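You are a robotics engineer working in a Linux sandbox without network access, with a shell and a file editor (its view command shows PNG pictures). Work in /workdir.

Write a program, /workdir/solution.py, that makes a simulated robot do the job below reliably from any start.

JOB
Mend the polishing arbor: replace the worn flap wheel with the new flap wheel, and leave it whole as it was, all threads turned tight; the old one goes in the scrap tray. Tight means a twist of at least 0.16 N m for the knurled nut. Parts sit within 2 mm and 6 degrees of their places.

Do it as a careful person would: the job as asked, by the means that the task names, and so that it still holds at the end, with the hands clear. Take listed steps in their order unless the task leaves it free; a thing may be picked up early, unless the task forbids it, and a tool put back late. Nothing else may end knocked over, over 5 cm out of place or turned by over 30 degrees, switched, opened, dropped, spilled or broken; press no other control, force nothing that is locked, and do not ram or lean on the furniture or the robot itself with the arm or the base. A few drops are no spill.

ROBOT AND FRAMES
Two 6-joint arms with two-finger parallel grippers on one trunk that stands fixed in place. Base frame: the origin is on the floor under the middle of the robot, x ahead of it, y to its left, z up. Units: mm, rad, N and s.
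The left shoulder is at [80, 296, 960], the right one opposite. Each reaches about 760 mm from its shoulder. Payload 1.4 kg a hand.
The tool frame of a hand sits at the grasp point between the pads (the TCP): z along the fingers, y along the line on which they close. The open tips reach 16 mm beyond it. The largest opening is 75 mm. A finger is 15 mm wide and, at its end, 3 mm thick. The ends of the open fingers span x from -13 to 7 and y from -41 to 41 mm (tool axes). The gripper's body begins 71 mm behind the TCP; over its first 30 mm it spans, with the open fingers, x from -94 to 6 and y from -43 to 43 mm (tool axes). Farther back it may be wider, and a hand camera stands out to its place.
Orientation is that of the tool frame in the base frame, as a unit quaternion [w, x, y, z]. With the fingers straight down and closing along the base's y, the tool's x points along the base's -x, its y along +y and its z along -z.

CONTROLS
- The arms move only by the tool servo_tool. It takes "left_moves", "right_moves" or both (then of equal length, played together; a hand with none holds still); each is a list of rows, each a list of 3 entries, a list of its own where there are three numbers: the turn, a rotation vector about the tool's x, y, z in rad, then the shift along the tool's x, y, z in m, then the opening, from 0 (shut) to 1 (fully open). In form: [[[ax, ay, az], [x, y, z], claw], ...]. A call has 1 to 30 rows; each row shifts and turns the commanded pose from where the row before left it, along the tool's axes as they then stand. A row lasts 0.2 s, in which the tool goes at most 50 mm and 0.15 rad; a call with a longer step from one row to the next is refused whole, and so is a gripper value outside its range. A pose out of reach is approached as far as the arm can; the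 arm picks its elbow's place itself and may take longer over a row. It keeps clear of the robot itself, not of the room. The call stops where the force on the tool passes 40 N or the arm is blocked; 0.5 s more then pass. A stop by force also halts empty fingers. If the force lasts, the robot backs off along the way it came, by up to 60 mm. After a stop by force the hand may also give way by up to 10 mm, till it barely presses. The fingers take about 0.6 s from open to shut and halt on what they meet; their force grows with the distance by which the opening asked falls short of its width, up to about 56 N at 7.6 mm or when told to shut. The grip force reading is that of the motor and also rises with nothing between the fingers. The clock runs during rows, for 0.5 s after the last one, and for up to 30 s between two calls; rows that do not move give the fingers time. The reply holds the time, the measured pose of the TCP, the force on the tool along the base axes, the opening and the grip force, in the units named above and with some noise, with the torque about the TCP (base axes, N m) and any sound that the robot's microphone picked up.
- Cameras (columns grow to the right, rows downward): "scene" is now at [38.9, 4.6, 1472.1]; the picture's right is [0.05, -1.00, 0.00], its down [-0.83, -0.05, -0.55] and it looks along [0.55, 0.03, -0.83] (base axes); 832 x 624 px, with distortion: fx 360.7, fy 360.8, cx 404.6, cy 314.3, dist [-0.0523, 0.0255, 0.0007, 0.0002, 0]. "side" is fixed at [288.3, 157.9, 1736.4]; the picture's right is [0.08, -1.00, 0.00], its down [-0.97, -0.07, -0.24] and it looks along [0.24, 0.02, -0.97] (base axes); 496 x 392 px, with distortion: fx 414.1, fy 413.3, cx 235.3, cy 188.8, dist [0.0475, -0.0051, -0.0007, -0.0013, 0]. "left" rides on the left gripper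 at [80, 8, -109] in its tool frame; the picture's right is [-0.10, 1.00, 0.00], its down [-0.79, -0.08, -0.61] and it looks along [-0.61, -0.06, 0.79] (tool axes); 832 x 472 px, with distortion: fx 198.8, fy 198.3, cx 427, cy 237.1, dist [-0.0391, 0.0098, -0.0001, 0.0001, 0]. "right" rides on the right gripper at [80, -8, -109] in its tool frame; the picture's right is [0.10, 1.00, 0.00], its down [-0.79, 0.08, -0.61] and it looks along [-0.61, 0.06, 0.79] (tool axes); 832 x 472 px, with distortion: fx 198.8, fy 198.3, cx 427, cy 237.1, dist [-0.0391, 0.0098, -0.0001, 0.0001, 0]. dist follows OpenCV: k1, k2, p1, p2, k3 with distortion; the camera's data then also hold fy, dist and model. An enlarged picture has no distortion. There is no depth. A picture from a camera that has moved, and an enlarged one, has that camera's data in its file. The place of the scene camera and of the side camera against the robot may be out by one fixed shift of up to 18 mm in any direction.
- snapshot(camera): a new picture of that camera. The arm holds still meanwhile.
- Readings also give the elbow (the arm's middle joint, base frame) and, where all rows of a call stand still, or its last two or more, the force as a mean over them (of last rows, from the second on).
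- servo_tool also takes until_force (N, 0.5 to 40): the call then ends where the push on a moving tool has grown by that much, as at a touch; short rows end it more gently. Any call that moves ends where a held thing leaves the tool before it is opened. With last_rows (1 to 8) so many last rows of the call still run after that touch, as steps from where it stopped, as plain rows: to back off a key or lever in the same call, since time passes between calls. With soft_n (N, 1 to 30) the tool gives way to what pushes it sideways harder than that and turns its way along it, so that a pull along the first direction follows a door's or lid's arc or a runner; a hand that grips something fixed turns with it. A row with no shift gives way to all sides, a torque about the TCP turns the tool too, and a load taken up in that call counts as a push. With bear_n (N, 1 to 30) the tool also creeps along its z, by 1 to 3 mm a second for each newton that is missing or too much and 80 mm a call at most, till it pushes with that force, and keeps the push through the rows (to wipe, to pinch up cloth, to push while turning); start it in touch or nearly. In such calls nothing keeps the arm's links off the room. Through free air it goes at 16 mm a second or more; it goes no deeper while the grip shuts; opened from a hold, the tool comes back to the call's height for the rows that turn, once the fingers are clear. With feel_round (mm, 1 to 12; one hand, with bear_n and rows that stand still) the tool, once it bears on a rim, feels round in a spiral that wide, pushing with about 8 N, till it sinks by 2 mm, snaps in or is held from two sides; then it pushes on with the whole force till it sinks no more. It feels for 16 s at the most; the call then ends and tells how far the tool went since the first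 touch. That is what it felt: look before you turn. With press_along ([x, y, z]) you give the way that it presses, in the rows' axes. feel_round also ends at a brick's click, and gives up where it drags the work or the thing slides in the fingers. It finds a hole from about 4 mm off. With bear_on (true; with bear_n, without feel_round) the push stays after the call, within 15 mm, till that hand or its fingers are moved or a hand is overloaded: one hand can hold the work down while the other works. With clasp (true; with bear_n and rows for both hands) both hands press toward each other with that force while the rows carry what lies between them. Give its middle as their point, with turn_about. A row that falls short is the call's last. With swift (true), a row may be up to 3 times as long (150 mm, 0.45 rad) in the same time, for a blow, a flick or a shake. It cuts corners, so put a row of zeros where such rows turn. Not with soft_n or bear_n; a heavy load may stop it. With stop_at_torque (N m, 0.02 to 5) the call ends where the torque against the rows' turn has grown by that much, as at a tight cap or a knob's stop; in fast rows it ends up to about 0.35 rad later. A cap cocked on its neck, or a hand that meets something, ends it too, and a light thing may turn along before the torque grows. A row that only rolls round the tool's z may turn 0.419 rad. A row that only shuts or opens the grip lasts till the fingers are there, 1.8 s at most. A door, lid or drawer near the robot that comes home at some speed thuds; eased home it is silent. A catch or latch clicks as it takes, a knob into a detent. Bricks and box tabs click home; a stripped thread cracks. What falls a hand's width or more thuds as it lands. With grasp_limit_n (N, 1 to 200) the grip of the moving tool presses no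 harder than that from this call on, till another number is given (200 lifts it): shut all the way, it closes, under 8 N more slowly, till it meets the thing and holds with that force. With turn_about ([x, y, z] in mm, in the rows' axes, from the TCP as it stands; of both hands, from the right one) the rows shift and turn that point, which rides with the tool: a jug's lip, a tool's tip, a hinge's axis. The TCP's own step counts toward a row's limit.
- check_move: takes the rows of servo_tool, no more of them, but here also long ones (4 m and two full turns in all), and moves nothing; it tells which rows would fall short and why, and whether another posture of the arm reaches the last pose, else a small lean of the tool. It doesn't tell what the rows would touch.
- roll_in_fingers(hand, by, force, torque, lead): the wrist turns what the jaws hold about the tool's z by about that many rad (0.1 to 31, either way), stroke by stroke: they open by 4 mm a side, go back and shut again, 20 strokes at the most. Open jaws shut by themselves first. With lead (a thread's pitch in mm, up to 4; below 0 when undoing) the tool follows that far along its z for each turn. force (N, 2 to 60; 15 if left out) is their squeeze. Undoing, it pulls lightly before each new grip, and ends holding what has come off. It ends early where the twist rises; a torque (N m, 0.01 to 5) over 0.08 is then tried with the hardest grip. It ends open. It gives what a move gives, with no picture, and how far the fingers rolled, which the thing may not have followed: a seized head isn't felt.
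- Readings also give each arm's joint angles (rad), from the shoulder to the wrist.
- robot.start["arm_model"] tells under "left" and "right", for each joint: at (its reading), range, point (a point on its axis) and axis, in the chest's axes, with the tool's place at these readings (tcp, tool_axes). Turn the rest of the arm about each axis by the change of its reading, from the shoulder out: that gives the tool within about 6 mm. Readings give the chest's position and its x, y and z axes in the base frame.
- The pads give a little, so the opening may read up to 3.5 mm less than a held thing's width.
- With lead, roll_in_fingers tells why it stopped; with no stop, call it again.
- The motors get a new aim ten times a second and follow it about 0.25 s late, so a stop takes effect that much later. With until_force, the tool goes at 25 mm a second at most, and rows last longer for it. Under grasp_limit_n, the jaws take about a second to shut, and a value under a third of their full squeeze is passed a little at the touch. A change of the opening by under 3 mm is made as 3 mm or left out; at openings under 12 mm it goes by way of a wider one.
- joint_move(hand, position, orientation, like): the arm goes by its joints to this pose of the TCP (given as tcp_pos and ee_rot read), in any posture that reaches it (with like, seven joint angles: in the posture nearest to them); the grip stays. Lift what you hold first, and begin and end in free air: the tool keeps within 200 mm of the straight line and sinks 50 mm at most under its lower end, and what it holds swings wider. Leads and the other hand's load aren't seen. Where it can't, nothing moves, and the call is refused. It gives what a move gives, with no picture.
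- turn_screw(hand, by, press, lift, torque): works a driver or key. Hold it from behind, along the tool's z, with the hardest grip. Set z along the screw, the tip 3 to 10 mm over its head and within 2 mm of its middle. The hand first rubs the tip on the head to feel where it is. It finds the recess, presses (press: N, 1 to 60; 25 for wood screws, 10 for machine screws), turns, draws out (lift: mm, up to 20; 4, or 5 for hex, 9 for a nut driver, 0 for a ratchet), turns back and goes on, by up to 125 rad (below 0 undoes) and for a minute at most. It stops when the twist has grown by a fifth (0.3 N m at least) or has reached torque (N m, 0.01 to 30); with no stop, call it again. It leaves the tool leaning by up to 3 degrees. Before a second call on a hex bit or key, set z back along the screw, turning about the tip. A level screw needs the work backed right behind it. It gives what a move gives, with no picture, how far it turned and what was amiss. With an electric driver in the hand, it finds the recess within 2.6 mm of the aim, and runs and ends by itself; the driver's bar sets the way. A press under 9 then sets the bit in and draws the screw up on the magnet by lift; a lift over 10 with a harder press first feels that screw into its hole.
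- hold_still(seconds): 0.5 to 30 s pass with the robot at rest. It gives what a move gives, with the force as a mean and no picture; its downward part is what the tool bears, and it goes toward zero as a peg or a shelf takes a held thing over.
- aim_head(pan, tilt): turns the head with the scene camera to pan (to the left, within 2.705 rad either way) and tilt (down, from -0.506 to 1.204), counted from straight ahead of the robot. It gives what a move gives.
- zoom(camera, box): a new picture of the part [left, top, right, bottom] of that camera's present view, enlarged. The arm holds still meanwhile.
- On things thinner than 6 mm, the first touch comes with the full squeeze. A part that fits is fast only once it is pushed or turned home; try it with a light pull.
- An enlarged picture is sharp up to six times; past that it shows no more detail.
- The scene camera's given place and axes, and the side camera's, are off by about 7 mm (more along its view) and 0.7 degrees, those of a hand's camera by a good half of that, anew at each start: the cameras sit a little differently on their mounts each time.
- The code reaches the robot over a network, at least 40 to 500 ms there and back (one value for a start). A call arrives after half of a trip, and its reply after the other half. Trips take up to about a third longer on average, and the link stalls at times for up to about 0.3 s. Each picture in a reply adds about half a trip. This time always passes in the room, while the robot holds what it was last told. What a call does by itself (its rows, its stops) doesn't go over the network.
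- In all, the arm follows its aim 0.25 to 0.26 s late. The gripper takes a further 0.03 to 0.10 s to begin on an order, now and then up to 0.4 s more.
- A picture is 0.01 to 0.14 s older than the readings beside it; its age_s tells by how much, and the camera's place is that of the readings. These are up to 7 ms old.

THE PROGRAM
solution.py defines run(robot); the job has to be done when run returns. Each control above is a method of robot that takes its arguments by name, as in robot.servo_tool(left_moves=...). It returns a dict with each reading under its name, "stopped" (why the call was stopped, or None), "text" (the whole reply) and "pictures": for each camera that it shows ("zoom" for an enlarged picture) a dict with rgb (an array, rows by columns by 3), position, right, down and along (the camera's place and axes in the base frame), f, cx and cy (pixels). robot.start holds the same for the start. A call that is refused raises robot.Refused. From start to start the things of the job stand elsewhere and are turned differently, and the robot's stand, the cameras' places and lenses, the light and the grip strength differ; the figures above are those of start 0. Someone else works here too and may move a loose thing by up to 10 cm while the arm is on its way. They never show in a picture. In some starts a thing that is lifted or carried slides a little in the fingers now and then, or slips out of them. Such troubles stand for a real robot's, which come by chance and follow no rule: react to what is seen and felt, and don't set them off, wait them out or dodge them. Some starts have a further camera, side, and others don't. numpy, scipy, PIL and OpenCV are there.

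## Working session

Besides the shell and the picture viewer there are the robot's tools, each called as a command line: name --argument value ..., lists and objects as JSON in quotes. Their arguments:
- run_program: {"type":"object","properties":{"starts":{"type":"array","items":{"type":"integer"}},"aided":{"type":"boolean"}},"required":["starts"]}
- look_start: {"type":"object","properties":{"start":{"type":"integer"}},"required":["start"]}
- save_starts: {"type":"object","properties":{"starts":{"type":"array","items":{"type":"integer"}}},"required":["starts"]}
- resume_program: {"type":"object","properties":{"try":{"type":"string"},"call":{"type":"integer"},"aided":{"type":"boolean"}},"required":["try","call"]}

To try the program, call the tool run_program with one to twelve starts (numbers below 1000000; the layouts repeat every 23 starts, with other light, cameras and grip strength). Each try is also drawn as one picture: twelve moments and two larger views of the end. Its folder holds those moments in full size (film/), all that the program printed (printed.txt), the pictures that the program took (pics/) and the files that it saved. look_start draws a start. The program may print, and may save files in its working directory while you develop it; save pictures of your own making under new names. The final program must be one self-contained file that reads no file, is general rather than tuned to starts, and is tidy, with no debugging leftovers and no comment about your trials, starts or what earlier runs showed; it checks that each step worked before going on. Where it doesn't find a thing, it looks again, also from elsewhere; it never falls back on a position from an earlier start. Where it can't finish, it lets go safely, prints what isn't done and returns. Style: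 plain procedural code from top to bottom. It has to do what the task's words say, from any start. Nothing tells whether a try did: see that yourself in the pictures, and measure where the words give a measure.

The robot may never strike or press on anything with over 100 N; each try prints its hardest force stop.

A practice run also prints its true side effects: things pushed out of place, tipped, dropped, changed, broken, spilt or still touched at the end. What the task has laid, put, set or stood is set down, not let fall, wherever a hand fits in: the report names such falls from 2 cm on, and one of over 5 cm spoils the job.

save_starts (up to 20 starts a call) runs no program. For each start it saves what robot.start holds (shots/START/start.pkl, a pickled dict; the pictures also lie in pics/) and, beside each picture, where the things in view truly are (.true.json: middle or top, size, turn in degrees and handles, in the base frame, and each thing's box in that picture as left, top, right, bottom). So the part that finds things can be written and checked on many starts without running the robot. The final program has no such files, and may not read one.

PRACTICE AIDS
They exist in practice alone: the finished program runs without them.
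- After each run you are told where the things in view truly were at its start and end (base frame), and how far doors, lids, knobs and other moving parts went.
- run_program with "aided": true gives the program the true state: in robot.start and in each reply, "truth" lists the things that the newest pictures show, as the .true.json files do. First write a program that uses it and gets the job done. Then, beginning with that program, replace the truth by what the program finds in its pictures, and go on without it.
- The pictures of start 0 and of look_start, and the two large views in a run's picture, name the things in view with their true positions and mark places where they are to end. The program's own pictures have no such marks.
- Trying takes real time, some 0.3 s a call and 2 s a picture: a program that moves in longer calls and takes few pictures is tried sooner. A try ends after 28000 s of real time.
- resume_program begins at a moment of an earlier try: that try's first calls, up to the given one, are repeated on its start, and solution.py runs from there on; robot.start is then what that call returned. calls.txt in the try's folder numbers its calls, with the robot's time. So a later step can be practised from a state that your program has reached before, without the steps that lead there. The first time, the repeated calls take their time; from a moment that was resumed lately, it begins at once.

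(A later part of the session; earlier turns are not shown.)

```bash
cd /workdir && cat job.py
```

```text
# ---------------------------------------------------------------- getting about

# Balls (x, y, z, radius in the tool frame) that cover the open fingers, the gripper's body and the camera.
BALLS = np.array([[0, 40, 8, 9], [0, -40, 8, 9], [-12, 42, -18, 16], [-12, -42, -18, 16],
                  [-20, 42, -50, 24], [-20, -42, -50, 24],
                  [-20, 25, -95, 32], [-20, -25, -95, 32], [-70, 25, -95, 32], [-70, -25, -95, 32],
                  [85, 0, -118, 32], [45, 0, -135, 28]], float)
TILTS = (0.44, 0.52, 0.61, 0.7, 0.78, 0.87, 0.95)
HOVER = 52.0


def grasp_pose(foot, tips, yaw, tilt):
    """The pose with the pads on either side of an upright axis and the fingertips so far above its foot."""
    out = np.array([np.cos(yaw), np.sin(yaw), 0])
    return foot + (tips + 15 * np.cos(tilt) + 7 * np.sin(tilt)) * UP - 9 * np.sin(tilt) * out, leaning(yaw, tilt)


def holding_pose(hand, foot, yaw):
    """The pose that has the held part upright with its foot at a place."""
    _, grip, axis = hand['held']
    rot = leaning(yaw, np.arctan2(-axis[0], -axis[2]))
    rot = turn(np.cross(rot @ axis, UP)) @ rot
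    return foot - rot @ grip, rot


def held_pose(hand):
    here, facing = pose_of(hand)
    return here + facing @ hand['held'][1], facing @ hand['held'][2]


def arbor_pose(height, swing=0.0):
    return grasp_pose(S['arbor'], height, S['yaw'] + swing, S['tilt'])


def standing(but=None):
    """The solids of the arbor and of the parts that lie about."""
    solids = solids_of(arbor_model(S['on']), S['arbor'], UP)
    for name, foot in S['lying'].items():
        solids += solids_of(PARTS[name], foot, UP) * (name != but)
    return solids


def posts(but=None):
    """What is in the way, as upright posts: x, y, radius and top."""
    rim = tray_corners(S['tray'])[4:]
    rim = np.concatenate([np.linspace(a, b, 10) for a, b in zip(rim, np.roll(rim, 1, 0))])
    return np.array([[*foot[:2], radius + 1, foot[2] + height] for foot, _, radius, height in standing(but)]
                    + [[x, y, 2, z] for x, y, z in rim])


def room(hand, pose, things):
    """The least gap between these posts and the hand with what it holds."""
    def gaps(points):
        return np.linalg.norm(points[:, None, :2] - things[:, :2], axis=2) - things[:, 2], points[:, 2:] - things[:, 3]
    beside, above = gaps(pose[0] + BALLS[:, :3] @ pose[1].T)
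    least = (np.hypot(np.maximum(beside, 0), np.maximum(above, 0)) - BALLS[:, 3:]).min()
    if hand['held']:
        beside, above = gaps((pose[0] + pose[1] @ hand['held'][1])[None])
        least = min(least, np.maximum(beside - PARTS[hand['held'][0]]['width'] / 2, above).min())
    return least


def bare_at(point):
    cell = np.clip(np.rint((point - GRID[0, 0])[:2] / CELL).astype(int), 0, np.subtract(GRID.shape[:2], 1))
    return S['bare'][cell[0], cell[1]]


def choose_lean(hand, foot, pose_at, tilts=(None,), but=None, strain=True):
    """The yaw and tilt in which the hand best gets down to a foot on the table, or None."""
    things, options = posts(but), []
    for swing in np.arange(-8, 9) * 0.14:
        yaw = heading(hand, foot) + swing
        crowded = sum(bare_at(foot + turn(yaw * UP) @ [0, side, 0]) == 0 for side in (-58, -46, 46, 58))
        options += [(abs(swing) + 0.26 * rank + 0.2 * crowded, yaw, tilt) for rank, tilt in enumerate(tilts)]
    for gap, bend in [(20, 0.85), (12, 0.7), (6, 0.55)][:1 + 2 * strain]:
        for _, yaw, tilt in sorted(options):
            pose = pose_at(yaw, tilt)
            if (room(hand, pose, things) > gap and pose[0][2] + pose[1][2] @ [97, 0, -96] > foot[2] + gap / 2
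                    and in_reach(hand, pose, bend) and in_reach(hand, raised(pose, HOVER + 8), bend - 0.12)):
                return yaw, tilt
    return None


def lean_to_pick(hand, name, foot, least=0.0, strain=True):
    return choose_lean(hand, foot, lambda *lean: grasp_pose(foot, PARTS[name]['tips'], *lean),
                       [tilt for tilt in TILTS if tilt >= least], name, strain)


def lean_to_place(hand, foot, strain=True):
    return choose_lean(hand, foot, lambda yaw, _: holding_pose(hand, foot, yaw), strain=strain)


def overhead(hand, pose, level):
    """A pose above another at a level, drawn in toward the shoulder as far as the reach demands."""
    pose = raised(pose, max(level - pose[0][2], 0))
    inward = unit((hand['points'][0] - pose[0]) * [1, 1, 0])
    for _ in range(10):
        if in_reach(hand, pose, 0.55):
            break
        pose = pose[0] + 6 * inward, pose[1]
    return pose


def travel(hand, goal):
    """Go to a pose: straight where the way is clear, else over the top of the arbor."""
    for other in S['hands']:
        if other is not hand:
            rest(other)
    start, things = pose_of(hand), posts()
    least = min(15, room(hand, start, things), room(hand, goal, things)) - 3
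    for level in (0, TABLE + SHAFT + 55, TABLE + SHAFT + 85, TABLE + SHAFT + 115):
        way = [start, overhead(hand, start, level), overhead(hand, goal, level), goal]
        if all(room(hand, pose, things) > least for a, b in zip(way, way[1:]) for pose in between(a, b, 10)):
            break
    glide(hand, *way[1:], step=28)


def rest_pose(hand, swing=0.0):
    side = np.sign(hand['points'][0][1])
    return np.array([230, 470 * side, 1040.0]), leaning((0.78 - swing) * side, 0.3)


def rest(hand):
    """Take the hand out of the way and out of the scene camera's view."""
    if hand['resting']:
        return
    if hand['read'][0][2] < TABLE + SHAFT + 100:
        glide(hand, overhead(hand, pose_of(hand), TABLE + SHAFT + 85), step=28)
    glide(hand, rest_pose(hand), step=42)
    rebase(hand)
    hand['resting'] = True


# ---------------------------------------------------------------- surveying

def table_views():
    """Whole pictures of the table: from the head, turned three ways, then from each hand."""
    robot = S['robot']
    for pan in (0.1, 0.45, -0.3):
        robot.aim_head(pan=pan, tilt=1.0)
        view = make_view(robot.snapshot(camera='scene')['pictures']['scene'])
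        yield toned(dict(view, camera='scene', at=view['at'] + S['offset']))
    for hand in S['hands']:
        glide(hand, rest_pose(hand, 1.15))
        height, width = hand['whole']['rgb'].shape[:2]
        view = make_view(robot.zoom(camera=hand['name'], box=[0, 0, width, height])['pictures']['zoom'])
        yield toned(dict(mounted(hand, view), camera=hand['name']))
        rest(hand)


def is_on_arbor(whole, name):
    model, below = arbor_model(S['on'] + [name]), arbor_model(S['on'])
    view = closer(whole, box_of(model, S['arbor'], UP), 10)
    foot = fit_model(view, model, S['arbor'], UP, 8, 20)[0]
    like = likeness(view, dict(model, marks=model['marks'][len(below['marks']):]), foot[None, None])[0, 0]
    note('on arbor?', name, like)
    return like > 0.3


def survey(lost=None, trusted=False):
    """Find the arbor, the tray, the loose parts, one that was lost, and the bare table.

    With trusted, the hand has just seen the arbor, which tells how far off the scene camera is."""
    for hand in S['hands']:
        rest(hand)
    if lost in S['on']:
        S['on'].remove(lost)
    missing = ['arbor', 'tray'] + sorted({*S['lying'], lost} - {None})
    S['lying'], mapped = {}, False
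    for whole in table_views():
        if 'arbor' in missing:
            for names in [S['on']] + [S['on'] + [lost]] * bool(lost):
                foot = spot_thing(whole, arbor_model(names), 0.33)
                if foot is not None:
                    break
            else:
                continue
            off = (S['arbor'] - foot) * [1, 1, 0]
            if trusted and whole['camera'] == 'scene' and np.linalg.norm(S['offset'] + off) < 45:
                S['offset'], whole['at'], foot = S['offset'] + off, whole['at'] + off, foot + off
            S['arbor'] = foot
            missing.remove('arbor')
        if not mapped:
            S['bare'], mapped = bare_table(whole), True
        for name in missing[:]:
            found = spot_tray(whole) if name == 'tray' else spot_part(whole, name, standing())
            if found is not None and name == 'tray':
                S['tray'] = found
            elif found is not None:
                S['lying'][name] = found
            elif name == lost and name in next_on_arbor() and is_on_arbor(whole, name):
                S['on'].append(name)
            else:
                continue
            missing.remove(name)
        if not missing:
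            note('SURVEY', S['arbor'], S['tray'], S['lying'], S['on'], 'offset', S['offset'], 't', NOW[0])
            return
    raise Trouble('not found: ' + ', '.join(missing))


def next_on_arbor():
    """The parts whose seat is the top of what is on the arbor."""
    top = max([52] + [PARTS[name]['seat'] + PARTS[name]['height'] for name in S['on']])
    return [name for name in PARTS if PARTS[name]['seat'] == top]


# ---------------------------------------------------------------- seeing with the hand

def locate(hand, model, foot, across, enough, others=()):
    """Find an upright thing near a place, and from its lean the hand's skew; gives its foot and the view."""
    here, facing = pose_of(hand)
    middle = foot + model['hulls'][-1][0][-1][1] / 2 * UP
    fits = []
    for reach in (across, across + 18):
        view = hand_view(hand, box_of(model, foot, UP), 20 + 1.5 * reach, 4.5)
        for lean in ([0, 0, 0], [0, 0.06, 0], [0, -0.06, 0], [0, 0, 0.07], [0, 0, -0.07]):
            rot = turn(facing @ lean)
            found = fit_model(view, model, middle + rot @ (foot - middle), rot @ UP, reach, min(reach, 16), 0.08, others)
            fits.append((*fit_model(view, model, *found[:2], 0, 4, 0.08, others), view))
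            if fits[-1][2] > enough:
                break
        if fits[-1][2] > enough:
            break
    foot, axis, share, view = max(fits, key=lambda found: found[2])
    if share < 0.83 * enough or axis[2] < 0.98:
        raise Slip('a thing is not where it was')
    fix = turn(np.cross(axis, UP))
    hand['skew'] = fix @ hand['skew']
    return here + fix @ (foot - here), mounted(hand, view)


def see_arbor(hand, across=6.0):
    """Find the arbor anew, and the nut's rise on it."""
    others = solids_of(PARTS[hand['held'][0]], *held_pose(hand)) if hand['held'] else []
    model = arbor_model([name for name in S['on'] if name != 'nut'])
    if 'nut' in S['on']:
        model['hulls'].append((disc(15.5, 17, 1, PARTS['nut']['seat'] + S['rise'] - 1), None))
    S['arbor'], view = locate(hand, model, S['arbor'], across, 0.64, others)
    S['skew'] = hand['skew']
    note('arbor', S['arbor'], 'skew', np.degrees(angle_between(np.eye(3), hand['skew'])))
    if 'nut' in S['on']:
        seat = S['arbor'] + PARTS['nut']['seat'] * UP
        mirrored = [(seat, UP, 17, S['rise'] + 3)]
        nut, _, share = fit_model(view, PARTS['nut'], seat + S['rise'] * UP, UP, 3 + across / 4, 1.5, 0, mirrored)
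        rise = np.linalg.lstsq(np.c_[UP, nut + 16 * UP - view['at']], nut - seat, rcond=None)[0][0]
        note('nut rise', rise, 'off', nut - seat - rise * UP, share)
        if share > 0.55 and -1 < rise < THREAD + 3:
            S['rise'] = rise


def see_held(hand):
    """Find how the held part sits in the fingers."""
    name, (here, facing), (foot, axis) = hand['held'][0], pose_of(hand), held_pose(hand)
    view = hand_view(hand, box_of(PARTS[name], foot, axis), 25, 3.5)
    fits = []
    for pitch in (0, 0.13, -0.13, 0.26, -0.26, 0.4, -0.4):
        rot = turn(facing[:, 1] * pitch)
        found = fit_model(view, PARTS[name], here + rot @ (foot - here), rot @ axis, 9, 7, 0.08)
        fits.append(fit_model(view, PARTS[name], *found[:2], 0, 4, 0.08))
        if fits[-1][2] > PARTS[name]['crisp']:
            break
    foot, axis, share = max(fits, key=lambda found: found[2])
    if share > 0.5 * PARTS[name]['crisp']:
        hand['held'] = name, facing.T @ (foot - here), facing.T @ axis
    note('held', *hand['held'], share)


# ---------------------------------------------------------------- on the table and in the tray

def shut_on(hand, name, foot):
    """Grip a part and check by the fingers' width that they have it."""
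    play(hand, [0.0])
    if not grips(hand, name):
        raise Slip('the fingers missed the %s' % name)
    here, facing = pose_of(hand)
    hand['held'] = name, facing.T @ (foot - here) * [1, 0, 1], facing.T @ UP
    see_held(hand)


def pick_up(hand, name, lean):
    part, foot = PARTS[name], S['lying'][name]
    note('PICK', hand['name'], name, lean, 't', NOW[0])
    play(hand, [1.0])
    travel(hand, grasp_pose(foot, HOVER + 8, *lean))
    find_fingers(hand)
    foot = locate(hand, part, foot, 22, 0.8 * part['crisp'])[0]
    for _ in range(3):
        glide(hand, grasp_pose(foot, part['height'] + 10, *lean))
        before, foot = foot, locate(hand, part, foot, 7, 0.8 * part['crisp'])[0]
        tr(name)
        if np.linalg.norm(foot - before) < 4:
            break
    if not in_reach(hand, grasp_pose(foot, HOVER, *lean), 0.35):
        raise Slip('the %s lies farther off than it seemed' % name)
    settle(hand, grasp_pose(foot, part['tips'], *lean), 2)
    shut_on(hand, name, foot)
    del S['lying'][name]
    glide(hand, raised(pose_of(hand), HOVER))
    tr(name)


def set_down(hand, foot, yaw):
    """Lower the held part from above a place till it stands, and let go."""
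    name = hand['held'][0]
    see_held(hand)
    pose = holding_pose(hand, foot, yaw)
    glide(hand, raised(pose, HOVER - 8), raised(pose, 12))
    for depth in (6, 14, 22, None):
        if depth is None or hand['read'][0][2] - pose[0][2] > 24:
            raise Slip('the %s does not come to stand' % name)
        glide(hand, raised(pose, -depth), step=6)
        if hand['read'][0][2] - pose[0][2] + depth > 5:
            break
    foot = held_pose(hand)[0]
    let_go(hand, min(1.0, (PARTS[name]['width'] + 18) / 75))
    S['lying'][name] = foot
    glide(hand, raised(pose_of(hand), HOVER + 8))
    note('PUT', name, foot, 't', NOW[0]); tr(name)


def choose_spot(hand, taker):
    """A bare place where this hand can set its part down and from which the taker can pick it up."""
    name, things = hand['held'][0], posts()
    spots = GRID[::3, ::3].reshape(-1, 3)
    gaps = (np.linalg.norm(spots[:, None, :2] - things[:, :2], axis=2) - things[:, 2]).min(1)
    gaps = np.minimum(gaps, S['bare'][::3, ::3].ravel())
    reach = np.max([np.linalg.norm((spots - h['points'][0])[:, :2], axis=1) for h in (hand, taker)], 0)
    cost = (0.2 * np.linalg.norm(spots - S['arbor'], axis=1) + 2 * np.maximum(85 - gaps, 0)
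            + 0.3 * np.maximum(reach - 450, 0) + 0.3 * np.maximum(300 - reach, 0))
    usable_spots = [k for k in cost.argsort() if gaps[k] > 44 and 230 < reach[k] < 600]
    for strain in (False, True):
        for spot in spots[usable_spots[:150]]:
            lean = lean_to_place(hand, spot, strain)
            if lean and lean_to_pick(taker, name, spot, S['tilt'] * (taker is S['hands'][0]), strain):
                return spot, lean[0]
    raise Trouble('there is no place for the %s' % name)


def park(hand, taker):
    spot, yaw = choose_spot(hand, taker)
    travel(hand, holding_pose(hand, spot + HOVER * UP, yaw))
    set_down(hand, spot, yaw)


def in_tray(foot):
    return (abs(turn(-S['tray'][3] / 100 * UP) @ (foot - S['tray'][:3]))[:2] < TRAY[:2] - 18).all()


def put_in_tray(hand):
    """Set the held part down in the middle of the tray; False where the hand does not get there."""
    for _ in range(4):
        floor = S['tray'][:3] + 4 * UP
        lean = lean_to_place(hand, floor, strain=hand is S['hands'][1] or S['tray'][1] > 0)
        if not lean:
            return False
        travel(hand, holding_pose(hand, floor + (HOVER + 8) * UP, lean[0]))
        view = hand_view(hand, tray_corners(S['tray']), 120)
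        rim = np.int32(project(view, np.array(box_of(PARTS[hand['held'][0]], *held_pose(hand)))))
        cv2.fillConvexPoly(view['covered'], cv2.convexHull(rim), 1)
        tray = fit_tray(view, np.r_[floor[:2], TABLE, S['tray'][3]], [0, 1, 2, 3])
        if tray is None:
            break
        S['tray'] = tray
        tr('tray')
        if np.linalg.norm((tray[:3] - floor)[:2]) < 15:
            set_down(hand, tray[:3] + 4 * UP, lean[0])
            return True
    raise Slip('the tray is not where it was')


# ---------------------------------------------------------------- on the shaft

def plan_strokes(hand):
    """Choose the hand's lean at the arbor and the widest swing about it that the arm can make."""
    S['yaw'] = heading(hand, S['arbor'])
    options = [(2.2 * tilt - swing, swing, tilt) for swing in (1.05, 0.9, 0.75, 0.6, 0.45) for tilt in TILTS]
    for _, S['swing'], S['tilt'] in sorted(options):
        if all(in_reach(hand, arbor_pose(SHAFT + 20, side * S['swing']), 0.9) for side in (-1, 0, 1)):
            return
    raise Trouble('the arbor is out of reach')


def meet_arbor(hand):
    """Bring the open hand over the arbor and find that."""
    plan_strokes(hand)
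    hand['skew'], S['angle'] = S['skew'], 0.0
    play(hand, [1.0])
    travel(hand, grasp_pose(S['arbor'] - turn(S['yaw'] * UP) @ [30, 0, 0], SHAFT + 35, S['yaw'], S['tilt']))
    find_fingers(hand)
    see_arbor(hand, 22)


def seat_of(name):
    return PARTS[name]['seat'] + THREAD * (name == 'nut')


def take_off(hand, name):
    """Take the top part off the shaft."""
    note('TAKE', name, 't', NOW[0])
    meet_arbor(hand)
    glide(hand, arbor_pose(SHAFT + 20), arbor_pose(seat_of(name) + PARTS[name]['height'] + 5))
    see_arbor(hand, 5)
    settle(hand, arbor_pose(seat_of(name) + PARTS[name]['tips']))
    shut_on(hand, name, S['arbor'] + seat_of(name) * UP)
    low = pose_of(hand)
    glide(hand, raised(low, 9), step=4)
    tr(name, 'arbor')
    if hand['read'][0][2] - low[0][2] < 4:
        S['threaded'] = name == 'nut'
        let_go(hand, 1.0)
        raise Slip('the %s does not lift' % name)
    S['on'].remove(name)
    glide(hand, raised(low, SHAFT + 14 - seat_of(name)), step=7)
    tr(name, 'arbor')
    see_held(hand)


def thread_on(hand, over):
    """Bring the held part onto the tip of the shaft; over(height) is the pose that has its foot so high on it."""
    name = hand['held'][0]
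    travel(hand, over(SHAFT + 20))
    see_arbor(hand, 16)
    for _ in range(4):
        for _ in range(4):
            see_held(hand)
            settle(hand, over(SHAFT + 6), 0.7, 2.5)
            see_arbor(hand, 4)
            miss = held_pose(hand)[0] - S['arbor']
            note('miss', miss, np.degrees(held_pose(hand)[1][:2])); tr(name, 'arbor')
            if np.hypot(*miss[:2]) < 1.0:
                break
        ease(hand, over(SHAFT - 8), 1.5)
        see_arbor(hand, 4)
        see_held(hand)
        miss = held_pose(hand)[0] - S['arbor']
        note('down', miss, np.degrees(held_pose(hand)[1][:2])); tr(name, 'arbor')
        if miss[2] < SHAFT - 3 and np.hypot(*miss[:2]) < 3:
            return
        glide(hand, over(SHAFT + 8))
    raise Slip('the %s does not go onto the shaft' % name)


def put_on(hand):
    """Set the held part on its seat; False where the hand does not get there as it holds it."""
    name = hand['held'][0]
    note('PUT ON', name, 't', NOW[0])
    plan_strokes(hand)
    hand['skew'] = S['skew']

    def over(height):
        return holding_pose(hand, S['arbor'] + height * UP, S['yaw'])
    see_held(hand)
    if not (in_reach(hand, over(SHAFT + 20), 0.75) and in_reach(hand, over(seat_of(name)), 0.75)):
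        return False
    thread_on(hand, over)
    if seat_of(name) < SHAFT - 15:
        glide(hand, over(seat_of(name) + 4), step=7)
        ease(hand, over(seat_of(name) - 3))
    tr(name, 'arbor')
    if held_pose(hand)[0][2] > S['arbor'][2] + seat_of(name) + 5:
        raise Slip('the %s sticks on the shaft' % name)
    let_go(hand, 1.0)
    S['on'].append(name)
    glide(hand, raised(pose_of(hand), SHAFT + 15 - seat_of(name)))
    see_arbor(hand)
    tr(name, 'arbor')
    return True


# ---------------------------------------------------------------- the nut

def swing_to(hand, goal, pose_at, force=0.0, before=(), step=0.13):
    angles = np.linspace(S['angle'], goal, int(abs(goal - S['angle']) / step) + 2)
    S['angle'] = goal
    play(hand, [*before, *leading(hand, [pose_at(angle) for angle in angles], force)])


def gauge_strokes(hand, sides):
    """See from the middle and both ends of the swing how far the hand is off its readings; gives the nut's rise."""
    meet_arbor(hand)
    seen = []
    for side in sides:
        swing_to(hand, side * S['swing'], lambda angle: as_read(hand, arbor_pose(SHAFT + 18, angle)))
        see_arbor(hand, 12)
        seen.append(np.r_[S['arbor'], angle_between(np.eye(3), hand['skew']), S['rise']])
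    S['gauge'] = np.polyfit(sides, np.array(seen)[:, :6], 2)
    return np.median(seen, 0)[6]


def start_stroke(hand):
    """Bring the open fingers to either side of the nut; gives for each angle of the swing the pose as it reads."""
    height = PARTS['nut']['seat'] + S['rise'] + PARTS['nut']['tips']
    settle(hand, arbor_pose(height, S['angle']), 2, 2)
    now = np.r_[S['arbor'], angle_between(np.eye(3), hand['skew'])] - np.polyval(S['gauge'], S['angle'] / S['swing'])

    def pose_at(angle):
        seen = now + np.polyval(S['gauge'], angle / S['swing'])
        position, rot = grasp_pose(seen[:3], height, S['yaw'] + angle, S['tilt'])
        return position, turn(-seen[3:]) @ rot
    return pose_at


def stroke(hand, goal, pose_at, force):
    """Turn the nut while pressing on it, which keeps the arbor from turning along."""
    swing_to(hand, goal, pose_at, force, before=[0.0] * (hand['claw'] > 0))
    tr('nut', 'arbor')
    if not grips(hand, 'nut'):
        raise Slip('the fingers missed the nut')


def swing_back(hand, goal, pose_at):
    slack = aim_for(hand, joints_at(hand, pose_at(S['angle'])))
    swing_to(hand, goal, pose_at, before=[slack, slack, 0.62])
    see_arbor(hand, 5 + 3 * (goal == 0))


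def undo_nut(hand):
    """Turn the nut till it has risen by the length of its thread, and a good turn more."""
    rise = gauge_strokes(hand, (1, 0, -1))
    seated, spare = S.setdefault('seated', rise), 0.0
    for _ in range(70):
        pose_at = start_stroke(hand)
        stroke(hand, S['swing'], pose_at, 18 if S['rise'] - seated < 0.6 else 7)
        spare += 2 * S['swing'] * (S['rise'] - seated > THREAD - 1.6)
        S['rise'] = min(S['rise'] + 0.24 * 2 * S['swing'], THREAD + 1)
        swing_back(hand, 0.0 if spare > 7.5 else -S['swing'], pose_at)
        if spare > 7.5:
            S['threaded'] = False
            survey(trusted=True)
            return
    raise Trouble('the nut does not come undone')


def screw_nut(hand):
    """Run the nut down, and turn it on in short steps till the wrist twice feels it tight."""
    note('SCREW t', NOW[0])
    gauge_strokes(hand, (-1, 0, 1))
    twists, dragged = [0.0], 0.0
    for _ in range(70):
        pose_at = start_stroke(hand)
        if S['rise'] - S['seated'] > 1.3:
            stroke(hand, -S['swing'], pose_at, 7)
            S['friction'].append(hand['moment'][2])
        while S['angle'] > -S['swing']:
            step = np.interp(twists[-1], [0.06, 0.12, TIGHT], [0.25, 0.12, 0.05])
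            stroke(hand, max(S['angle'] - step, -S['swing']), pose_at, 20 if dragged < 0.7 else 27)
            twists.append(hand['moment'][2] - np.median(S['friction']))
            dragged += step * (twists[-1] > 0.14)
            note('twist', twists[-1], dragged)
            if min(twists[-2:]) > TIGHT or dragged > 1.4:
                swing_back(hand, S['angle'], pose_at)
                if np.median(twists[-3:]) < 0.75 * TIGHT or S['rise'] - S['seated'] > 1.3:
                    raise Trouble('the nut does not get tight')
                note('TIGHT t', NOW[0])
                return
        swing_back(hand, S['swing'], pose_at)
    raise Trouble('the nut does not run down its thread')


# ---------------------------------------------------------------- the job

def recover(name):
    """Get the hands clear, and find everything anew."""
    for hand in S['hands']:
        if hand['held'] and grips(hand, name):
            hand['claw'] = 0.0
            S['lying'].pop(name, None)
        elif not hand['resting']:
            hand['held'] = None
            play(hand, [1.0])
    survey(None if any(hand['held'] for hand in S['hands']) else name)


def fetch(name, taker, least):
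    """Take a part from where it is, with the hand that is to have it if that reaches it."""
    left = S['hands'][0]
    if name in S['on']:
        if name == 'nut' and S['threaded']:
            undo_nut(left)
        take_off(left, name)
        return left
    for hand in sorted(S['hands'], key=lambda hand: hand is not taker):
        lean = lean_to_pick(hand, name, S['lying'][name], least * (hand is taker))
        if lean:
            pick_up(hand, name, lean)
            return hand
    raise Trouble('the %s is out of reach' % name)


def tray_hand(name):
    """The hand that best gets down into the tray, and the tilt that it needs there."""
    floor = S['tray'][:3] + 4 * UP
    for hand in sorted(S['hands'], key=lambda hand: np.linalg.norm(hand['points'][0] - floor)):
        lean = lean_to_pick(hand, name, floor)
        if lean:
            return hand, lean[1]
    raise Trouble('the tray is out of reach')


def arrived(name, goal):
    if goal == 'arbor':
        return name in S['on']
    return name in S['lying'] and (goal == 'table' or in_tray(S['lying'][name]))


def bring(name, goal):
    """Bring a part to the table, the tray or the arbor, by way of the table where one grip does not do."""
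    amiss = False
    for _ in range(12):
        try:
            if amiss:
                recover(name)
                amiss = False
            if arrived(name, goal):
                if name == 'nut' and goal == 'arbor':
                    screw_nut(S['hands'][0])
                return
            taker, least = tray_hand(name) if goal == 'tray' else (S['hands'][0], S.get('tilt', 0))
            hand = next((hand for hand in S['hands'] if hand['held']), None) or fetch(name, taker, least)
            if not (put_in_tray(hand) if goal == 'tray' else goal == 'arbor' and hand is taker and put_on(hand)):
                park(hand, taker)
        except Slip as slip:
            note('SLIP', name, slip, 't', NOW[0]); tr(name, 'arbor')
            amiss = True
    raise Trouble('the %s does not get to the %s' % (name, goal))


def stand_down():
    """Set down what is held, if that can be done, open the hands and take them clear."""
    for hand in S['hands']:
        for step in (lambda: hand['held'] and park(hand, hand), lambda: hand['held'] or play(hand, [1.0]), lambda: rest(hand)):
            try:
                step()
            except (Slip, Trouble, S['robot'].Refused):
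                pass


def run(robot):
    S.update(robot=robot, on=['worn wheel', 'fleece wheel', 'flange', 'nut'], lying={'new wheel': None}, rise=0.0,
             threaded=True, friction=[0.06], offset=np.zeros(3), arbor=np.zeros(3), skew=np.eye(3))
    steps = [('nut', 'table'), ('flange', 'table'), ('fleece wheel', 'table'), ('worn wheel', 'tray'),
             ('new wheel', 'arbor'), ('fleece wheel', 'arbor'), ('flange', 'arbor'), ('nut', 'arbor')]
    done = resume(); steps = steps[done:]
    if not done:
        S['hands'] = new_hand('left'), new_hand('right')
    try:
        if not done:
            survey()
        while steps:
            bring(*steps[0])
            del steps[0]
            checkpoint(8 - len(steps))
        steps = [('worn wheel', 'tray')]
        survey()
        bring(*steps[0])
        for hand in S['hands']:
            rest(hand)
        note('DONE t', NOW[0])
    except (Slip, Trouble, robot.Refused) as trouble:
        note('TROUBLE', trouble, 't', NOW[0])
        stand_down()
        print('Stopped: %s. Not done: %s.' % (trouble, ', '.join('%s to the %s' % step for step in steps)))
```

```bash
cd /workdir && cat vis.py models.py
```

```text
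# ---------------------------------------------------------------- outlines in pictures

# Weights on the logarithms of red, green and blue; each is higher inside an outline than outside.
PAINTS = {'dark': (-.33, -.34, -.33), 'light': (.2, .8, 0), 'green': (-1, 1, 0), 'grey': (1, -1, 0),
          'warm': (.7, 0, -.7), 'any': (0, 0, 0)}


def unit(v):
    return v / np.linalg.norm(v, axis=-1, keepdims=True)


def turn(vector):
    return Rot.from_rotvec(vector).as_matrix()


def project(view, points):
    d = (points - view['at']) @ view['axes'].T
    return view['centre'] + view['f'] * d[..., :2] / np.maximum(d[..., 2:], 1.0)


def ray(view, pixels):
    d = (np.asarray(pixels, float) - view['centre']) / view['f']
    return np.concatenate([d, np.ones_like(d[..., :1])], -1) @ view['axes']


def make_view(picture):
    rgb = cv2.GaussianBlur(picture['rgb'].astype(np.float32), (0, 0), 0.8)
    return {'at': np.array(picture['position'], float), 'f': float(picture['f']), 'rgb': rgb,
            'axes': Rot.from_matrix([picture['right'], picture['down'], picture['along']]).as_matrix(),
            'centre': np.array([picture['cx'], picture['cy']], float)}


def hidden(points, eye, solids):
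    """Which points lie behind one of the solids, each (foot, axis, radius, height)."""
    out = np.zeros(len(points), bool)
    for foot, axis, radius, height in solids:
        a, d = points - foot, eye - points
        az, dz = a @ axis, d @ axis
        dz = np.where(abs(dz) < 1e-6, 1e-6, dz)
        a, d = a - az[:, None] * axis, d - dz[:, None] * axis
        ends = np.sort([(0.1 - az) / dz, (height - 0.1 - az) / dz], axis=0)
        lo, hi = np.maximum(ends[0], 0), np.minimum(ends[1], 1)
        t = np.clip(-(a * d).sum(1) / ((d * d).sum(1) + 1e-9), lo, np.maximum(lo, hi))
        out |= (hi > lo) & (np.linalg.norm(a + t[:, None] * d, axis=1) < radius - 0.3)
    return out


def solids_of(model, foot, axis):
    return [(foot + lo[1] * axis, axis, min(lo[0], hi[0]), hi[1] - lo[1])
            for profile, _ in model['hulls'] for lo, hi in zip(profile, profile[1:])]


def outline(model, foot, axis, view, others=()):
    """Visible points of a round model, each with a point along the outline and one outside of it."""
    height = (view['at'] - foot) @ axis
    near = view['at'] - foot - height * axis
    away = np.linalg.norm(near)
    near = near / away
    lines = [((r, z, 0), (r, z, np.pi), paint) for r, z, paint in model['rings']]
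    for profile, paint in model['hulls']:
        angle = 0.0 if height > profile[0][1] else np.pi
        for (r0, z0), (r1, z1) in zip(profile, profile[1:]):
            graze = np.arccos(np.clip((r0 + (r1 - r0) / (z1 - z0) * (height - z0)) / away, -1, 1))
            lines.append(((r0, z0, angle), (r0, z0, graze), paint))
            if 0 < graze < np.pi:
                lines.append(((r0, z0, graze), (r1, z1, graze), paint))
            angle = graze
        lines.append(((*profile[-1], angle), (*profile[-1], np.pi * (height > profile[-1][1])), paint))
    rows, paints, names = [], [], []
    for first, last, paint in lines:
        span = np.subtract(last, first)
        count = int(np.hypot(span[1], first[0] * span[2]) / min(1.5, first[0] / 6))
        if paint is None or not count:
            continue
        r, z, angle = (first + np.outer((np.arange(count) + 0.5) / count, span)).T
        for side in (np.cross(axis, near), np.cross(near, axis)):
            out = np.outer(np.cos(angle), near) + np.outer(np.sin(angle), side)
            point = foot + r[:, None] * out + np.outer(z, axis)
            along = unit(span[0] * out + span[1] * axis + span[2] * np.cross(axis, out))
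            rows.append(np.stack([point, point + 0.1 * along, point + 0.1 * out], 1))
            paints += [PAINTS[paint]] * count
            names += ['%g,%g%s' % (first[0], first[1], '|' if span[1] else '')] * count
    rows, paints, names = np.concatenate(rows), np.array(paints, np.float32), np.array(names)
    seen = ~hidden(rows[:, 0], view['at'], solids_of(model, foot, axis) + list(others))
    return rows[seen], paints[seen], names[seen]


def normals_of(view, rows):
    pixels = project(view, rows)
    along = unit(pixels[:, 1] - pixels[:, 0])
    normal = along[:, ::-1] * [1, -1]
    return pixels[:, 0], normal * np.where((normal * (pixels[:, 2] - pixels[:, 0])).sum(1) < 0, -1, 1)[:, None]


def edge_profiles(view, pixels, normal, paints, reach):
    """Strength, 0 to 1, of the expected edge at each whole pixel within reach along each normal."""
    steps = np.arange(-reach - 4, reach + 5)
    values = 0
    for slide in (-1.5, 0, 1.5):
        at = (pixels + slide * normal[:, ::-1] * [1, -1])[:, None] + steps[:, None] * normal[:, None]
        at = at.astype(np.float32)
        values = values + cv2.remap(view['rgb'], at[..., 0], at[..., 1], cv2.INTER_LINEAR,
                                    borderMode=cv2.BORDER_REPLICATE) / 3
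    level = cv2.blur(values, (9, 1), borderType=cv2.BORDER_REPLICATE) + 8
    fall = (values[:, :-2] - values[:, 2:]) / level[:, 1:-1]
    drop = np.where(paints.any(1)[:, None], (fall * paints[:, None]).sum(2), abs(fall).mean(2))
    drop = np.maximum(drop, 0)
    return (drop / (drop + 0.12))[:, 3:-3]


def usable(view, pixels):
    height, width = view['rgb'].shape[:2]
    ok = (pixels > 3).all(1) & (pixels < [width - 4, height - 4]).all(1)
    if 'covered' in view:
        at = np.clip(pixels, 0, [width - 1, height - 1]).astype(int)
        ok &= view['covered'][at[:, 1], at[:, 0]] == 0
    return ok


def pixel_shifts(view, points, normal):
    """Pixels along each normal for a millimetre of each point along x, y and z."""
    base = project(view, points)
    return np.stack([((project(view, points + e) - base) * normal).sum(1) * 10 for e in np.eye(3) * 0.1], 1)


def best_shift(view, rows, paints, across, deep):
    """The shift, up to so many mm across and along the line of sight, that lays the outline on edges."""
    middle = rows[:, 0].mean(0)
    sight = middle - view['at']
    scale = view['f'] / (sight @ view['axes'][2])
    reach = int(across * scale * 1.42) + 3
    shrink = max(1.0, reach / 20)
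    grid = np.arange(-across * scale, across * scale + 0.1, shrink * 1.2)
    grid = np.stack(np.meshgrid(grid, grid), -1).reshape(-1, 2)
    best = (-1.0, np.zeros(3))
    for depth in np.linspace(-deep, deep, 2 * int(deep / np.linalg.norm(sight) / 0.025) + 3):
        shift = depth * unit(sight)
        pixels, normal = normals_of(view, rows + shift)
        ok = usable(view, pixels)
        if ok.sum() < 10:
            continue
        profiles = edge_profiles(view, pixels[ok], normal[ok], paints[ok], reach)
        profiles = cv2.dilate(profiles, np.ones((1, 2 * int(shrink / 2) + 1), np.uint8))
        scores = profiles[np.arange(ok.sum()), np.rint(grid @ normal[ok].T).astype(int) + reach].mean(1)
        if scores.max() > best[0]:
            move = grid[scores.argmax()] * ((sight + shift) @ view['axes'][2]) / view['f']
            best = (scores.max(), shift + move @ view['axes'][:2])
    return best[1]


def edge_offsets(view, rows, paints, width):
    """Offset and strength of the likeliest edge near each outline point."""
    pixels, normal = normals_of(view, rows)
    reach = int(2.5 * width) + 2
    profiles = edge_profiles(view, pixels, normal, paints, reach)
    steps = np.arange(1 - reach, reach)
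    left, mid, right = profiles[:, :-2], profiles[:, 1:-1], profiles[:, 2:]
    peaks = np.where((mid >= left) & (mid > right), mid, 0)
    pick = np.arange(len(rows)), (peaks * np.exp(-0.5 * (steps / width) ** 2)).argmax(1)
    fine = 0.5 * (right[pick] - left[pick]) / np.maximum(2 * mid[pick] - left[pick] - right[pick], 1e-6)
    ok = usable(view, pixels)
    return steps[pick[1]] + np.clip(fine, -0.5, 0.5), peaks[pick] * ok, normal, ok


def fit(view, shape, foot, axis, across=6.0, deep=6.0, lean=0.0):
    """Lay shape(foot, axis) on the picture's edges; lean is how far, in rad, its axis may be off.

    Returns the foot, the axis and the share of the outline that lies on an edge."""
    foot, axis = np.array(foot, float), unit(np.array(axis, float))
    rows, paints = shape(foot, axis)[:2]
    if len(rows) < 10:
        return foot, axis, 0.0
    if across:
        foot = foot + best_shift(view, rows, paints, across, deep)
    guess, start = axis, foot
    for width in (6, 5, 4, 3, 2.5, 2, 1.5, 1.5, 1.5):
        rows, paints = shape(foot, axis)[:2]
        if len(rows) < 10:
            return foot, axis, 0.0
        offset, strength, normal, ok = edge_offsets(view, rows, paints, width)
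        middle = rows[:, 0].mean(0)
        shifts = pixel_shifts(view, rows[:, 0], normal)
        design = np.hstack([shifts, np.cross(rows[:, 0] - middle, shifts)])
        prior = np.r_[np.full(3, 1 / max(deep, 1.0) ** 2), np.full(3, 1 / max(lean, 1e-5) ** 2)] * 4
        pull = np.r_[start - foot, np.cross(axis, guess)]
        step = np.zeros(6)
        for _ in range(4):
            weight = strength ** 2 / (1 + ((offset - design @ step) / (0.5 * width)) ** 2)
            step = np.linalg.solve(design.T * weight @ design + np.diag(prior),
                                   design.T @ (weight * offset) + prior * pull)
        foot = middle + step[:3] + turn(step[3:]) @ (foot - middle)
        axis = turn(step[3:]) @ axis
    hits = (abs(offset - design @ step) < 1.3) & (strength > 0.25)
    return foot, axis, hits.sum() / max(ok.sum(), 0.4 * len(ok), 10)
# ---------------------------------------------------------------- the things

def disc(radius, height, bevel, z=0):
    return [(radius - bevel, z), (radius, z + bevel), (radius, z + height - bevel), (radius - bevel, z + height)]


# A thing is its profiles (radius, height), the rings on its top and its marks.  A mark is a radius, a height
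# and the tone there against the table's: brightness, red over green, yellow over blue, as logarithms.
TABLE, SHAFT, THREAD = 740.0, 127.0, 9.0
TIGHT = 0.27        # N m beyond the wrist's friction
TRAY, RED = np.array([75.0, 65.0, 35.0]), (-.8, .82, .42)
BODY = {'hulls': [(disc(36, 12, 1), 'dark'), ([(15, 12), (15, 46)], None), (disc(20, 6, 0.5, 46), 'any'),
                  ([(5, 52), (5, SHAFT - 1), (4, SHAFT)], 'any')], 'rings': [],
        'marks': [(46, 0, (0, 0, 0)), (29, 12, (-.7, -.04, -.16)), (14, 52, (-.2, -.05, -.17))]}
PARTS = {
    'nut': {'hulls': [(disc(15, 16, 1), 'warm')], 'rings': [(6.2, 16, 'any')],
            'marks': [(10.5, 16, (-.3, .18, .9)), (15, 8, (-.8, .2, .8))],
            'width': 30, 'height': 16, 'seat': 113, 'tips': 3.5, 'crisp': 0.75},
    'flange': {'hulls': [(disc(20, 11, 0.6), 'any')], 'rings': [(6.2, 11, 'any')],
               'marks': [(10, 11, (-.2, -.05, -.17)), (16, 11, (-.2, -.05, -.17))],
               'width': 40, 'height': 11, 'seat': 102, 'tips': 1.5, 'crisp': 0.72},
    'fleece wheel': {'hulls': [(disc(27.7, 20, 1.6), 'green')], 'rings': [(5.8, 20, 'dark')],
                     'marks': [(12, 20, (-.6, -.67, -.05)), (23, 20, (-.6, -.67, -.05)), (27.7, 10, (-1.2, -.67, 0))],
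                     'width': 56, 'height': 20, 'seat': 82, 'tips': 4, 'crisp': 0.72},
    'worn wheel': {'hulls': [([(27.2, 0), (27.2, 30)], 'dark')], 'rings': [(17.4, 30, 'any')],
                   'marks': [(11.5, 30, (-.55, .05, .13)), (22.5, 30, (-.55, 0, -.05)), (27.2, 15, (-1.2, 0, 0))],
                   'width': 56, 'height': 30, 'seat': 52, 'tips': 7, 'crisp': 0.45},
    'new wheel': {'hulls': [([(27.7, 0), (27.7, 30)], 'dark')], 'rings': [(17, 30, 'light'), (6.2, 30, 'dark')],
                  'marks': [(11.5, 30, (-.25, .27, 1.05)), (23, 30, (-.75, .6, .53)), (27.7, 15, (-1.5, .65, .6))],
                  'width': 56, 'height': 30, 'seat': 52, 'tips': 7, 'crisp': 0.6}}


def arbor_model(names):
    """The arbor with these parts on it."""
    parts = [(BODY, 0)] + [(PARTS[name], PARTS[name]['seat'] + S['rise'] * (name == 'nut')) for name in names]
    model = {key: [(r, z + lift, look) for part, lift in parts for r, z, look in part[key]] for key in ('rings', 'marks')}
    model['hulls'] = [([(r, z + lift) for r, z in profile], paint)
                      for part, lift in parts for profile, paint in part['hulls']]
    return model
```

```bash
cd /workdir && cat arm.py eyes.py; cat t12.py off.py build.sh lg.sh; ls runs | tail -8
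```

```text
# ---------------------------------------------------------------- arms

JOINTS = [0, 1, 3, 4, 5, 6]
PLAY = np.array([4.5, 14, 12, 8, 5, 5]) * 1e-3      # how far friction lets each joint trail its aim
STIFFNESS = np.array([80, 80, 80, 10, 10, 10.0])  # N m / rad
S = {}                                            # the robot, its hands and what is known of the things


def new_hand(name):
    start = S['robot'].start
    model, picture = start['arm_model'][name], start['pictures'][name]
    chest = np.array(start['chest position'], float)
    hand = {'name': name, 'claw': 1.0, 'skew': np.eye(3), 'shift': np.zeros(3), 'sag': np.zeros(3),
            'held': None, 'resting': False, 'known': False,
            'zero': np.array(model['at'])[JOINTS], 'range': np.array(model['range'])[JOINTS],
            'points': np.array(model['point'])[JOINTS] + chest, 'axes': unit(np.array(model['axis'])[JOINTS]),
            'tcp0': np.array(model['tcp']) + chest,
            'tool0': Rot.from_matrix(np.transpose(model['tool_axes'])).as_matrix()}
    take_readings(hand, start)
    view = make_view(picture)
    hand['aim'], hand['whole'] = hand['read'], view
    hand['lens'] = hand['read'][1].T @ (view['at'] - hand['read'][0]), view['axes'] @ hand['read'][1]
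    return hand


def take_readings(hand, reply):
    name = hand['name']
    w, x, y, z = reply[name + '_ee_rot']
    hand['read'] = np.array(reply[name + '_tcp_pos'], float), Rot.from_quat([x, y, z, w]).as_matrix()
    hand['q'] = np.array(reply[name + '_joint angles'], float)[JOINTS]
    hand['width'] = reply[name + '_width']
    hand['moment'] = np.array(reply[name + '_moment'], float)
    hand['force'] = np.array(reply[name + '_ft_force'], float)


def pose_of(hand):
    """Where the hand is: its reading, less the skew that its camera has shown."""
    return hand['read'][0], hand['skew'] @ hand['read'][1]


def angle_between(a, b):
    return Rot.from_matrix(b @ a.T).as_rotvec()


def leaning(yaw, tilt):
    """Tool axes with the jaws level and the fingers leaning out by tilt toward the heading yaw."""
    return turn([0, 0, yaw]) @ turn([0, -tilt, 0]) @ np.diag([-1.0, 1.0, -1.0])


def heading(hand, point):
    return np.arctan2(point[1] - hand['points'][0][1], point[0] - hand['points'][0][0])


def forward(hand, q):
    """Tool position, tool axes and Jacobian at these joint angles."""
    steps = Rot.from_rotvec(hand['axes'] * (q - hand['zero'])[:, None]).as_matrix()
    rot, shift, axes, points = np.eye(3), np.zeros(3), [], []
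    for step, axis, point in zip(steps, hand['axes'], hand['points']):
        axes.append(rot @ axis)
        points.append(rot @ point + shift)
        shift = shift + rot @ (point - step @ point)
        rot = rot @ step
    tcp = rot @ hand['tcp0'] + shift
    return tcp, rot @ hand['tool0'], np.vstack([np.cross(axes, tcp - points).T, np.transpose(axes)])


def inverse(hand, pose, q=None):
    """Joint angles for a pose as it would read, or None where the arm does not get there."""
    q = (hand['q'] if q is None else q).copy()
    for _ in range(30):
        tcp, rot, jacobian = forward(hand, q)
        error = np.r_[pose[0] - tcp, angle_between(rot, pose[1]) * 200]
        if np.linalg.norm(error) < 0.02:
            return q
        jacobian[3:] *= 200
        step = np.linalg.solve(jacobian.T @ jacobian + 9 * np.eye(6), jacobian.T @ error)
        q += step * min(1, 0.4 / abs(step).max())
    return None


def in_reach(hand, pose, bend=0.85):
    """Whether the pose leaves each joint some room and the elbow some bend."""
    q = inverse(hand, (pose[0], hand['skew'].T @ pose[1]), hand['zero'])
    return q is not None and q[2] > bend and bool(
        (q > hand['range'][:, 0] + 0.1).all() and (q < hand['range'][:, 1] - 0.1).all())


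def between(start, end, step=45.0, swing=0.14):
    """Poses along the straight way from one pose to another."""
    rotation = angle_between(start[1], end[1])
    count = int(max(1, np.ceil(np.linalg.norm(end[0] - start[0]) / step), np.ceil(np.linalg.norm(rotation) / swing)))
    return [(start[0] + (end[0] - start[0]) * k / count, turn(rotation * k / count) @ start[1])
            for k in range(1, count + 1)]


def play(hand, aims):
    """Send aims, each a pose as it would read, or a number for the opening."""
    rows, hand['resting'] = [], False
    for aim in aims:
        if np.isscalar(aim):
            hand['claw'] = float(aim)
            rows.append([[0, 0, 0], [0, 0, 0], hand['claw']])
            continue
        for position, rot in between(hand['aim'], aim, 49, 0.149):
            before, facing = hand['aim']
            rows.append([Rot.from_matrix(facing.T @ rot).as_rotvec().tolist(),
                         (facing.T @ (position - before) / 1000).tolist(), hand['claw']])
            hand['aim'] = position, rot
    for first in range(0, len(rows), 30):
        reply = S['robot'].servo_tool(**{hand['name'] + '_moves': rows[first:first + 30]})
        take_readings(hand, reply)
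        trace(hand, reply)
        if reply['stopped']:
            hand['aim'], hand['sag'] = hand['read'], np.zeros(3)
            raise Slip(reply['stopped'])
        if hand['held'] and not grips(hand, hand['held'][0]):
            raise Slip('the %s has left the fingers' % hand['held'][0])


def grips(hand, name):
    return abs(hand['width'] + 1.3 - PARTS[name]['width']) < 4


def rebase(hand):
    """Make the commanded pose that which the hand reads."""
    position, rot = hand['read']
    x, y, z, w = Rot.from_matrix(rot).as_quat()
    reply = S['robot'].joint_move(hand=hand['name'], position=position.tolist(), orientation=[w, x, y, z],
                                  like=np.insert(hand['q'], 2, 0).tolist())
    hand['aim'], hand['sag'] = (position, rot), np.zeros(3)
    take_readings(hand, reply)
    trace(hand, reply)


def joints_at(hand, pose, q=None):
    q = inverse(hand, pose, q)
    if q is None:
        raise Trouble('a pose is out of reach')
    return q


def aim_for(hand, q):
    position, rot = forward(hand, q)[:2]
    return position - hand['sag'], rot


def leading(hand, poses, force=0.0):
    """Aims that take the hand through poses against the joints' friction while it presses down with a force."""
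    q, lead, aims = joints_at(hand, hand['read']), np.zeros(6), []
    for pose in poses:
        before, q = q, joints_at(hand, pose, q)
        lead = np.clip(lead + 3 * (q - before), -PLAY, PLAY)
        load = forward(hand, q)[2].T @ [0, 0, -force / 1000, 0, 0, 0]
        aims.append(aim_for(hand, q + lead + load / STIFFNESS))
    return aims


def as_read(hand, pose):
    return pose[0], hand['skew'].T @ pose[1]


def raised(pose, height):
    return pose[0] + height * UP, pose[1]


def glide(hand, *poses, step=12.0):
    """Go straight from pose to pose."""
    way = [hand['read']]
    for pose in poses:
        way += between(way[-1], as_read(hand, pose), step, 0.12)
    play(hand, leading(hand, way[1:]))


def ease(hand, pose, step=3.0):
    """Go a short way with a dying shiver in the joints, which frees them of their friction."""
    way = between(hand['read'], as_read(hand, pose), step)
    shiver = np.r_[np.full(len(way) - 1, 1.5), np.linspace(1.9, 0.7, 10), 0]
    way += way[-1:] * 10
    play(hand, [aim_for(hand, joints_at(hand, there) + (-1) ** k * shiver[k] * PLAY * [1, 1, -1, 1, 1, 1])
                for k, there in enumerate(way)])


def settle(hand, pose, across=1.2, high=1.5):
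    """Bring the hand to a pose in free air by its readings."""
    if np.linalg.norm(pose[0] - hand['read'][0]) > 12:
        glide(hand, pose)
    for _ in range(4):
        left = pose[0] - hand['read'][0]
        note('    left', left, np.degrees(angle_between(pose_of(hand)[1], pose[1])), 'sag', hand['sag'])
        if (np.hypot(*left[:2]) < across and abs(left[2]) < high
                and np.linalg.norm(angle_between(pose_of(hand)[1], pose[1])) < 0.03):
            return
        ease(hand, pose, 6.0)
        hand['sag'] = hand['sag'] + 0.7 * np.clip(hand['read'][0] - pose[0], -4, 4)


def let_go(hand, claw):
    """Take the load off the joints and open."""
    slack = aim_for(hand, joints_at(hand, hand['read']))
    play(hand, [slack, slack])
    hand['held'] = None
    play(hand, [claw])


# ---------------------------------------------------------------- looking

# The outline of an open finger near its tip, as the hand's camera sees it (tool frame).
FINGER = np.array([[-14.5, 37.5, 2], [-3.9, 37.5, 14], [6.6, 37.5, 13.9], [6.9, 40.3, 13.4], [6.9, 44.9, -12.9]])


def enlarge(camera, view, points, pad=8, most=6.0):
    """An enlarged picture of these points, given a view of the whole camera."""
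    height, width = view['rgb'].shape[:2]
    pixels = project(view, np.array(points, float))
    lo, hi = pixels.min(0) - pad, pixels.max(0) + pad
    half = np.array([width, height]) / 2 * np.clip(max((hi - lo) / [width, height]), 1 / most, 1.0)
    middle = np.clip((lo + hi) / 2, half, [width, height] - half)
    box = np.rint(np.r_[middle - half, middle + half]).astype(int).tolist()
    return make_view(S['robot'].zoom(camera=camera, box=box)['pictures']['zoom'])


def mounted(hand, view):
    """A view of the hand's camera, put where that camera is."""
    here, facing = pose_of(hand)
    return dict(view, at=here + facing @ (hand['lens'][0] - hand['shift']), axes=hand['lens'][1] @ facing.T)


def hand_view(hand, points, pad=12, most=6.0):
    view = mounted(hand, enlarge(hand['name'], mounted(hand, hand['whole']), points, pad, most))
    here, facing = pose_of(hand)
    view['covered'] = np.zeros(view['rgb'].shape[:2], np.uint8)
    for side in (1, -1):
        corners = np.vstack([FINGER, [[-45, 37.5, -20], [-70, 37.5, -60], [6, 60, -60], [6, 37.5, -60]]])
        corners = (corners - [0, 37.5 - hand['width'] / 2, 0]) * [1, side, 1]
        pixels = np.rint(project(view, here + corners @ facing.T)).astype(np.int32)
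        cv2.fillConvexPoly(view['covered'], cv2.convexHull(pixels), 1)
    view['covered'] = cv2.dilate(view['covered'], np.ones((int(view['f'] / 50),) * 2, np.uint8))
    return view


def find_fingers(hand):
    """Learn how the hand's camera sits from where it shows the open fingertips."""
    if hand['known']:
        return
    here, facing = pose_of(hand)
    rows = []
    for a, b, count, out in zip(FINGER, FINGER[1:], (8, 8, 4, 16), ([0, -1, 0], [0, -1, 0], [0, 0, 1], [0, 1, 0])):
        points = a + np.outer((np.arange(count) + 0.5) / count, b - a)
        rows.append(np.stack([points, points + 0.1 * unit(b - a), points + 0.1 * np.array(out)], 1))
    rows = np.concatenate(rows) - [0, 37.5 - hand['width'] / 2, 0]
    rows = here + np.concatenate([rows, rows * [1, -1, 1]]) @ facing.T
    paints = np.tile(np.float32(PAINTS['dark']), (len(rows), 1))
    view = hand_view(hand, rows[:, 0], 25)
    del view['covered']
    shift, _, share = fit(view, lambda foot, axis: (rows + foot, paints), np.zeros(3), UP, 14, 18)
    note('fingers', hand['name'], facing.T @ shift, share)
    if share > 0.7:
        hand['shift'], hand['known'] = hand['shift'] + facing.T @ shift, True


def box_of(model, foot, axis):
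    rim = [(r, z) for profile, _ in model['hulls'] for r, z in profile]
    return [foot + z * axis + r * np.array(d) for r, z in rim for d in ([1, 0, 0], [-1, 0, 0], [0, 1, 0], [0, -1, 0])]


def fit_model(view, model, foot, axis=UP, across=6.0, deep=6.0, lean=0.0, others=()):
    def shape(foot, axis):
        return outline(model, foot, axis, view, others)
    found = fit(view, shape, foot, axis, across, deep, lean)
    keep(view, model, (foot, axis, across, deep, lean, others), found)
    return found


exec(open('t9.py').read().split('for s in range(92')[0])
for run in ('018_start9','018_start0','018_start5'):
    d='runs/%s/'%run; G['enlarge']=zoomer(d)
    W=G['toned'](dict(G['make_view'](loadpic(sorted(glob.glob(d+'pics/*scene.png'))[-3])),camera='scene'))
    print(run,G['spot_tray'](W),G['spot_part'](W,'worn wheel',[]))
# offline harness: G = globals of solution without robot
import pickle,numpy as np,types,os
def load(start=0):
    src=open('solution.py').read().replace("open('log.txt','w')","open(os.devnull,'w')").replace("open('fits.pkl','ab')","open(os.devnull,'wb')")
    G={'os':os}; exec(compile(src,'solution.py','exec'),G)
    G['S']['robot']=types.SimpleNamespace(start=pickle.load(open('shots/%d/start.pkl'%start,'rb')))
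    return G
#!/bin/bash
cat head.py vis.py <(echo; echo) models.py <(echo; echo) arm.py eyes.py scene.py dev.py "$@" > solution.py; python3 -m py_compile solution.py
#!/bin/bash
d=$(ls -d runs/*${1} | tail -1); sed "s/{'left_mean.*//; s/polishing //; s/knurled //; s/  */ /g; s/\[ /[/g" $d/log.txt
017_start0
017_start5
017_start6
017_start9
018_start0
018_start5
018_start6
018_start9
```

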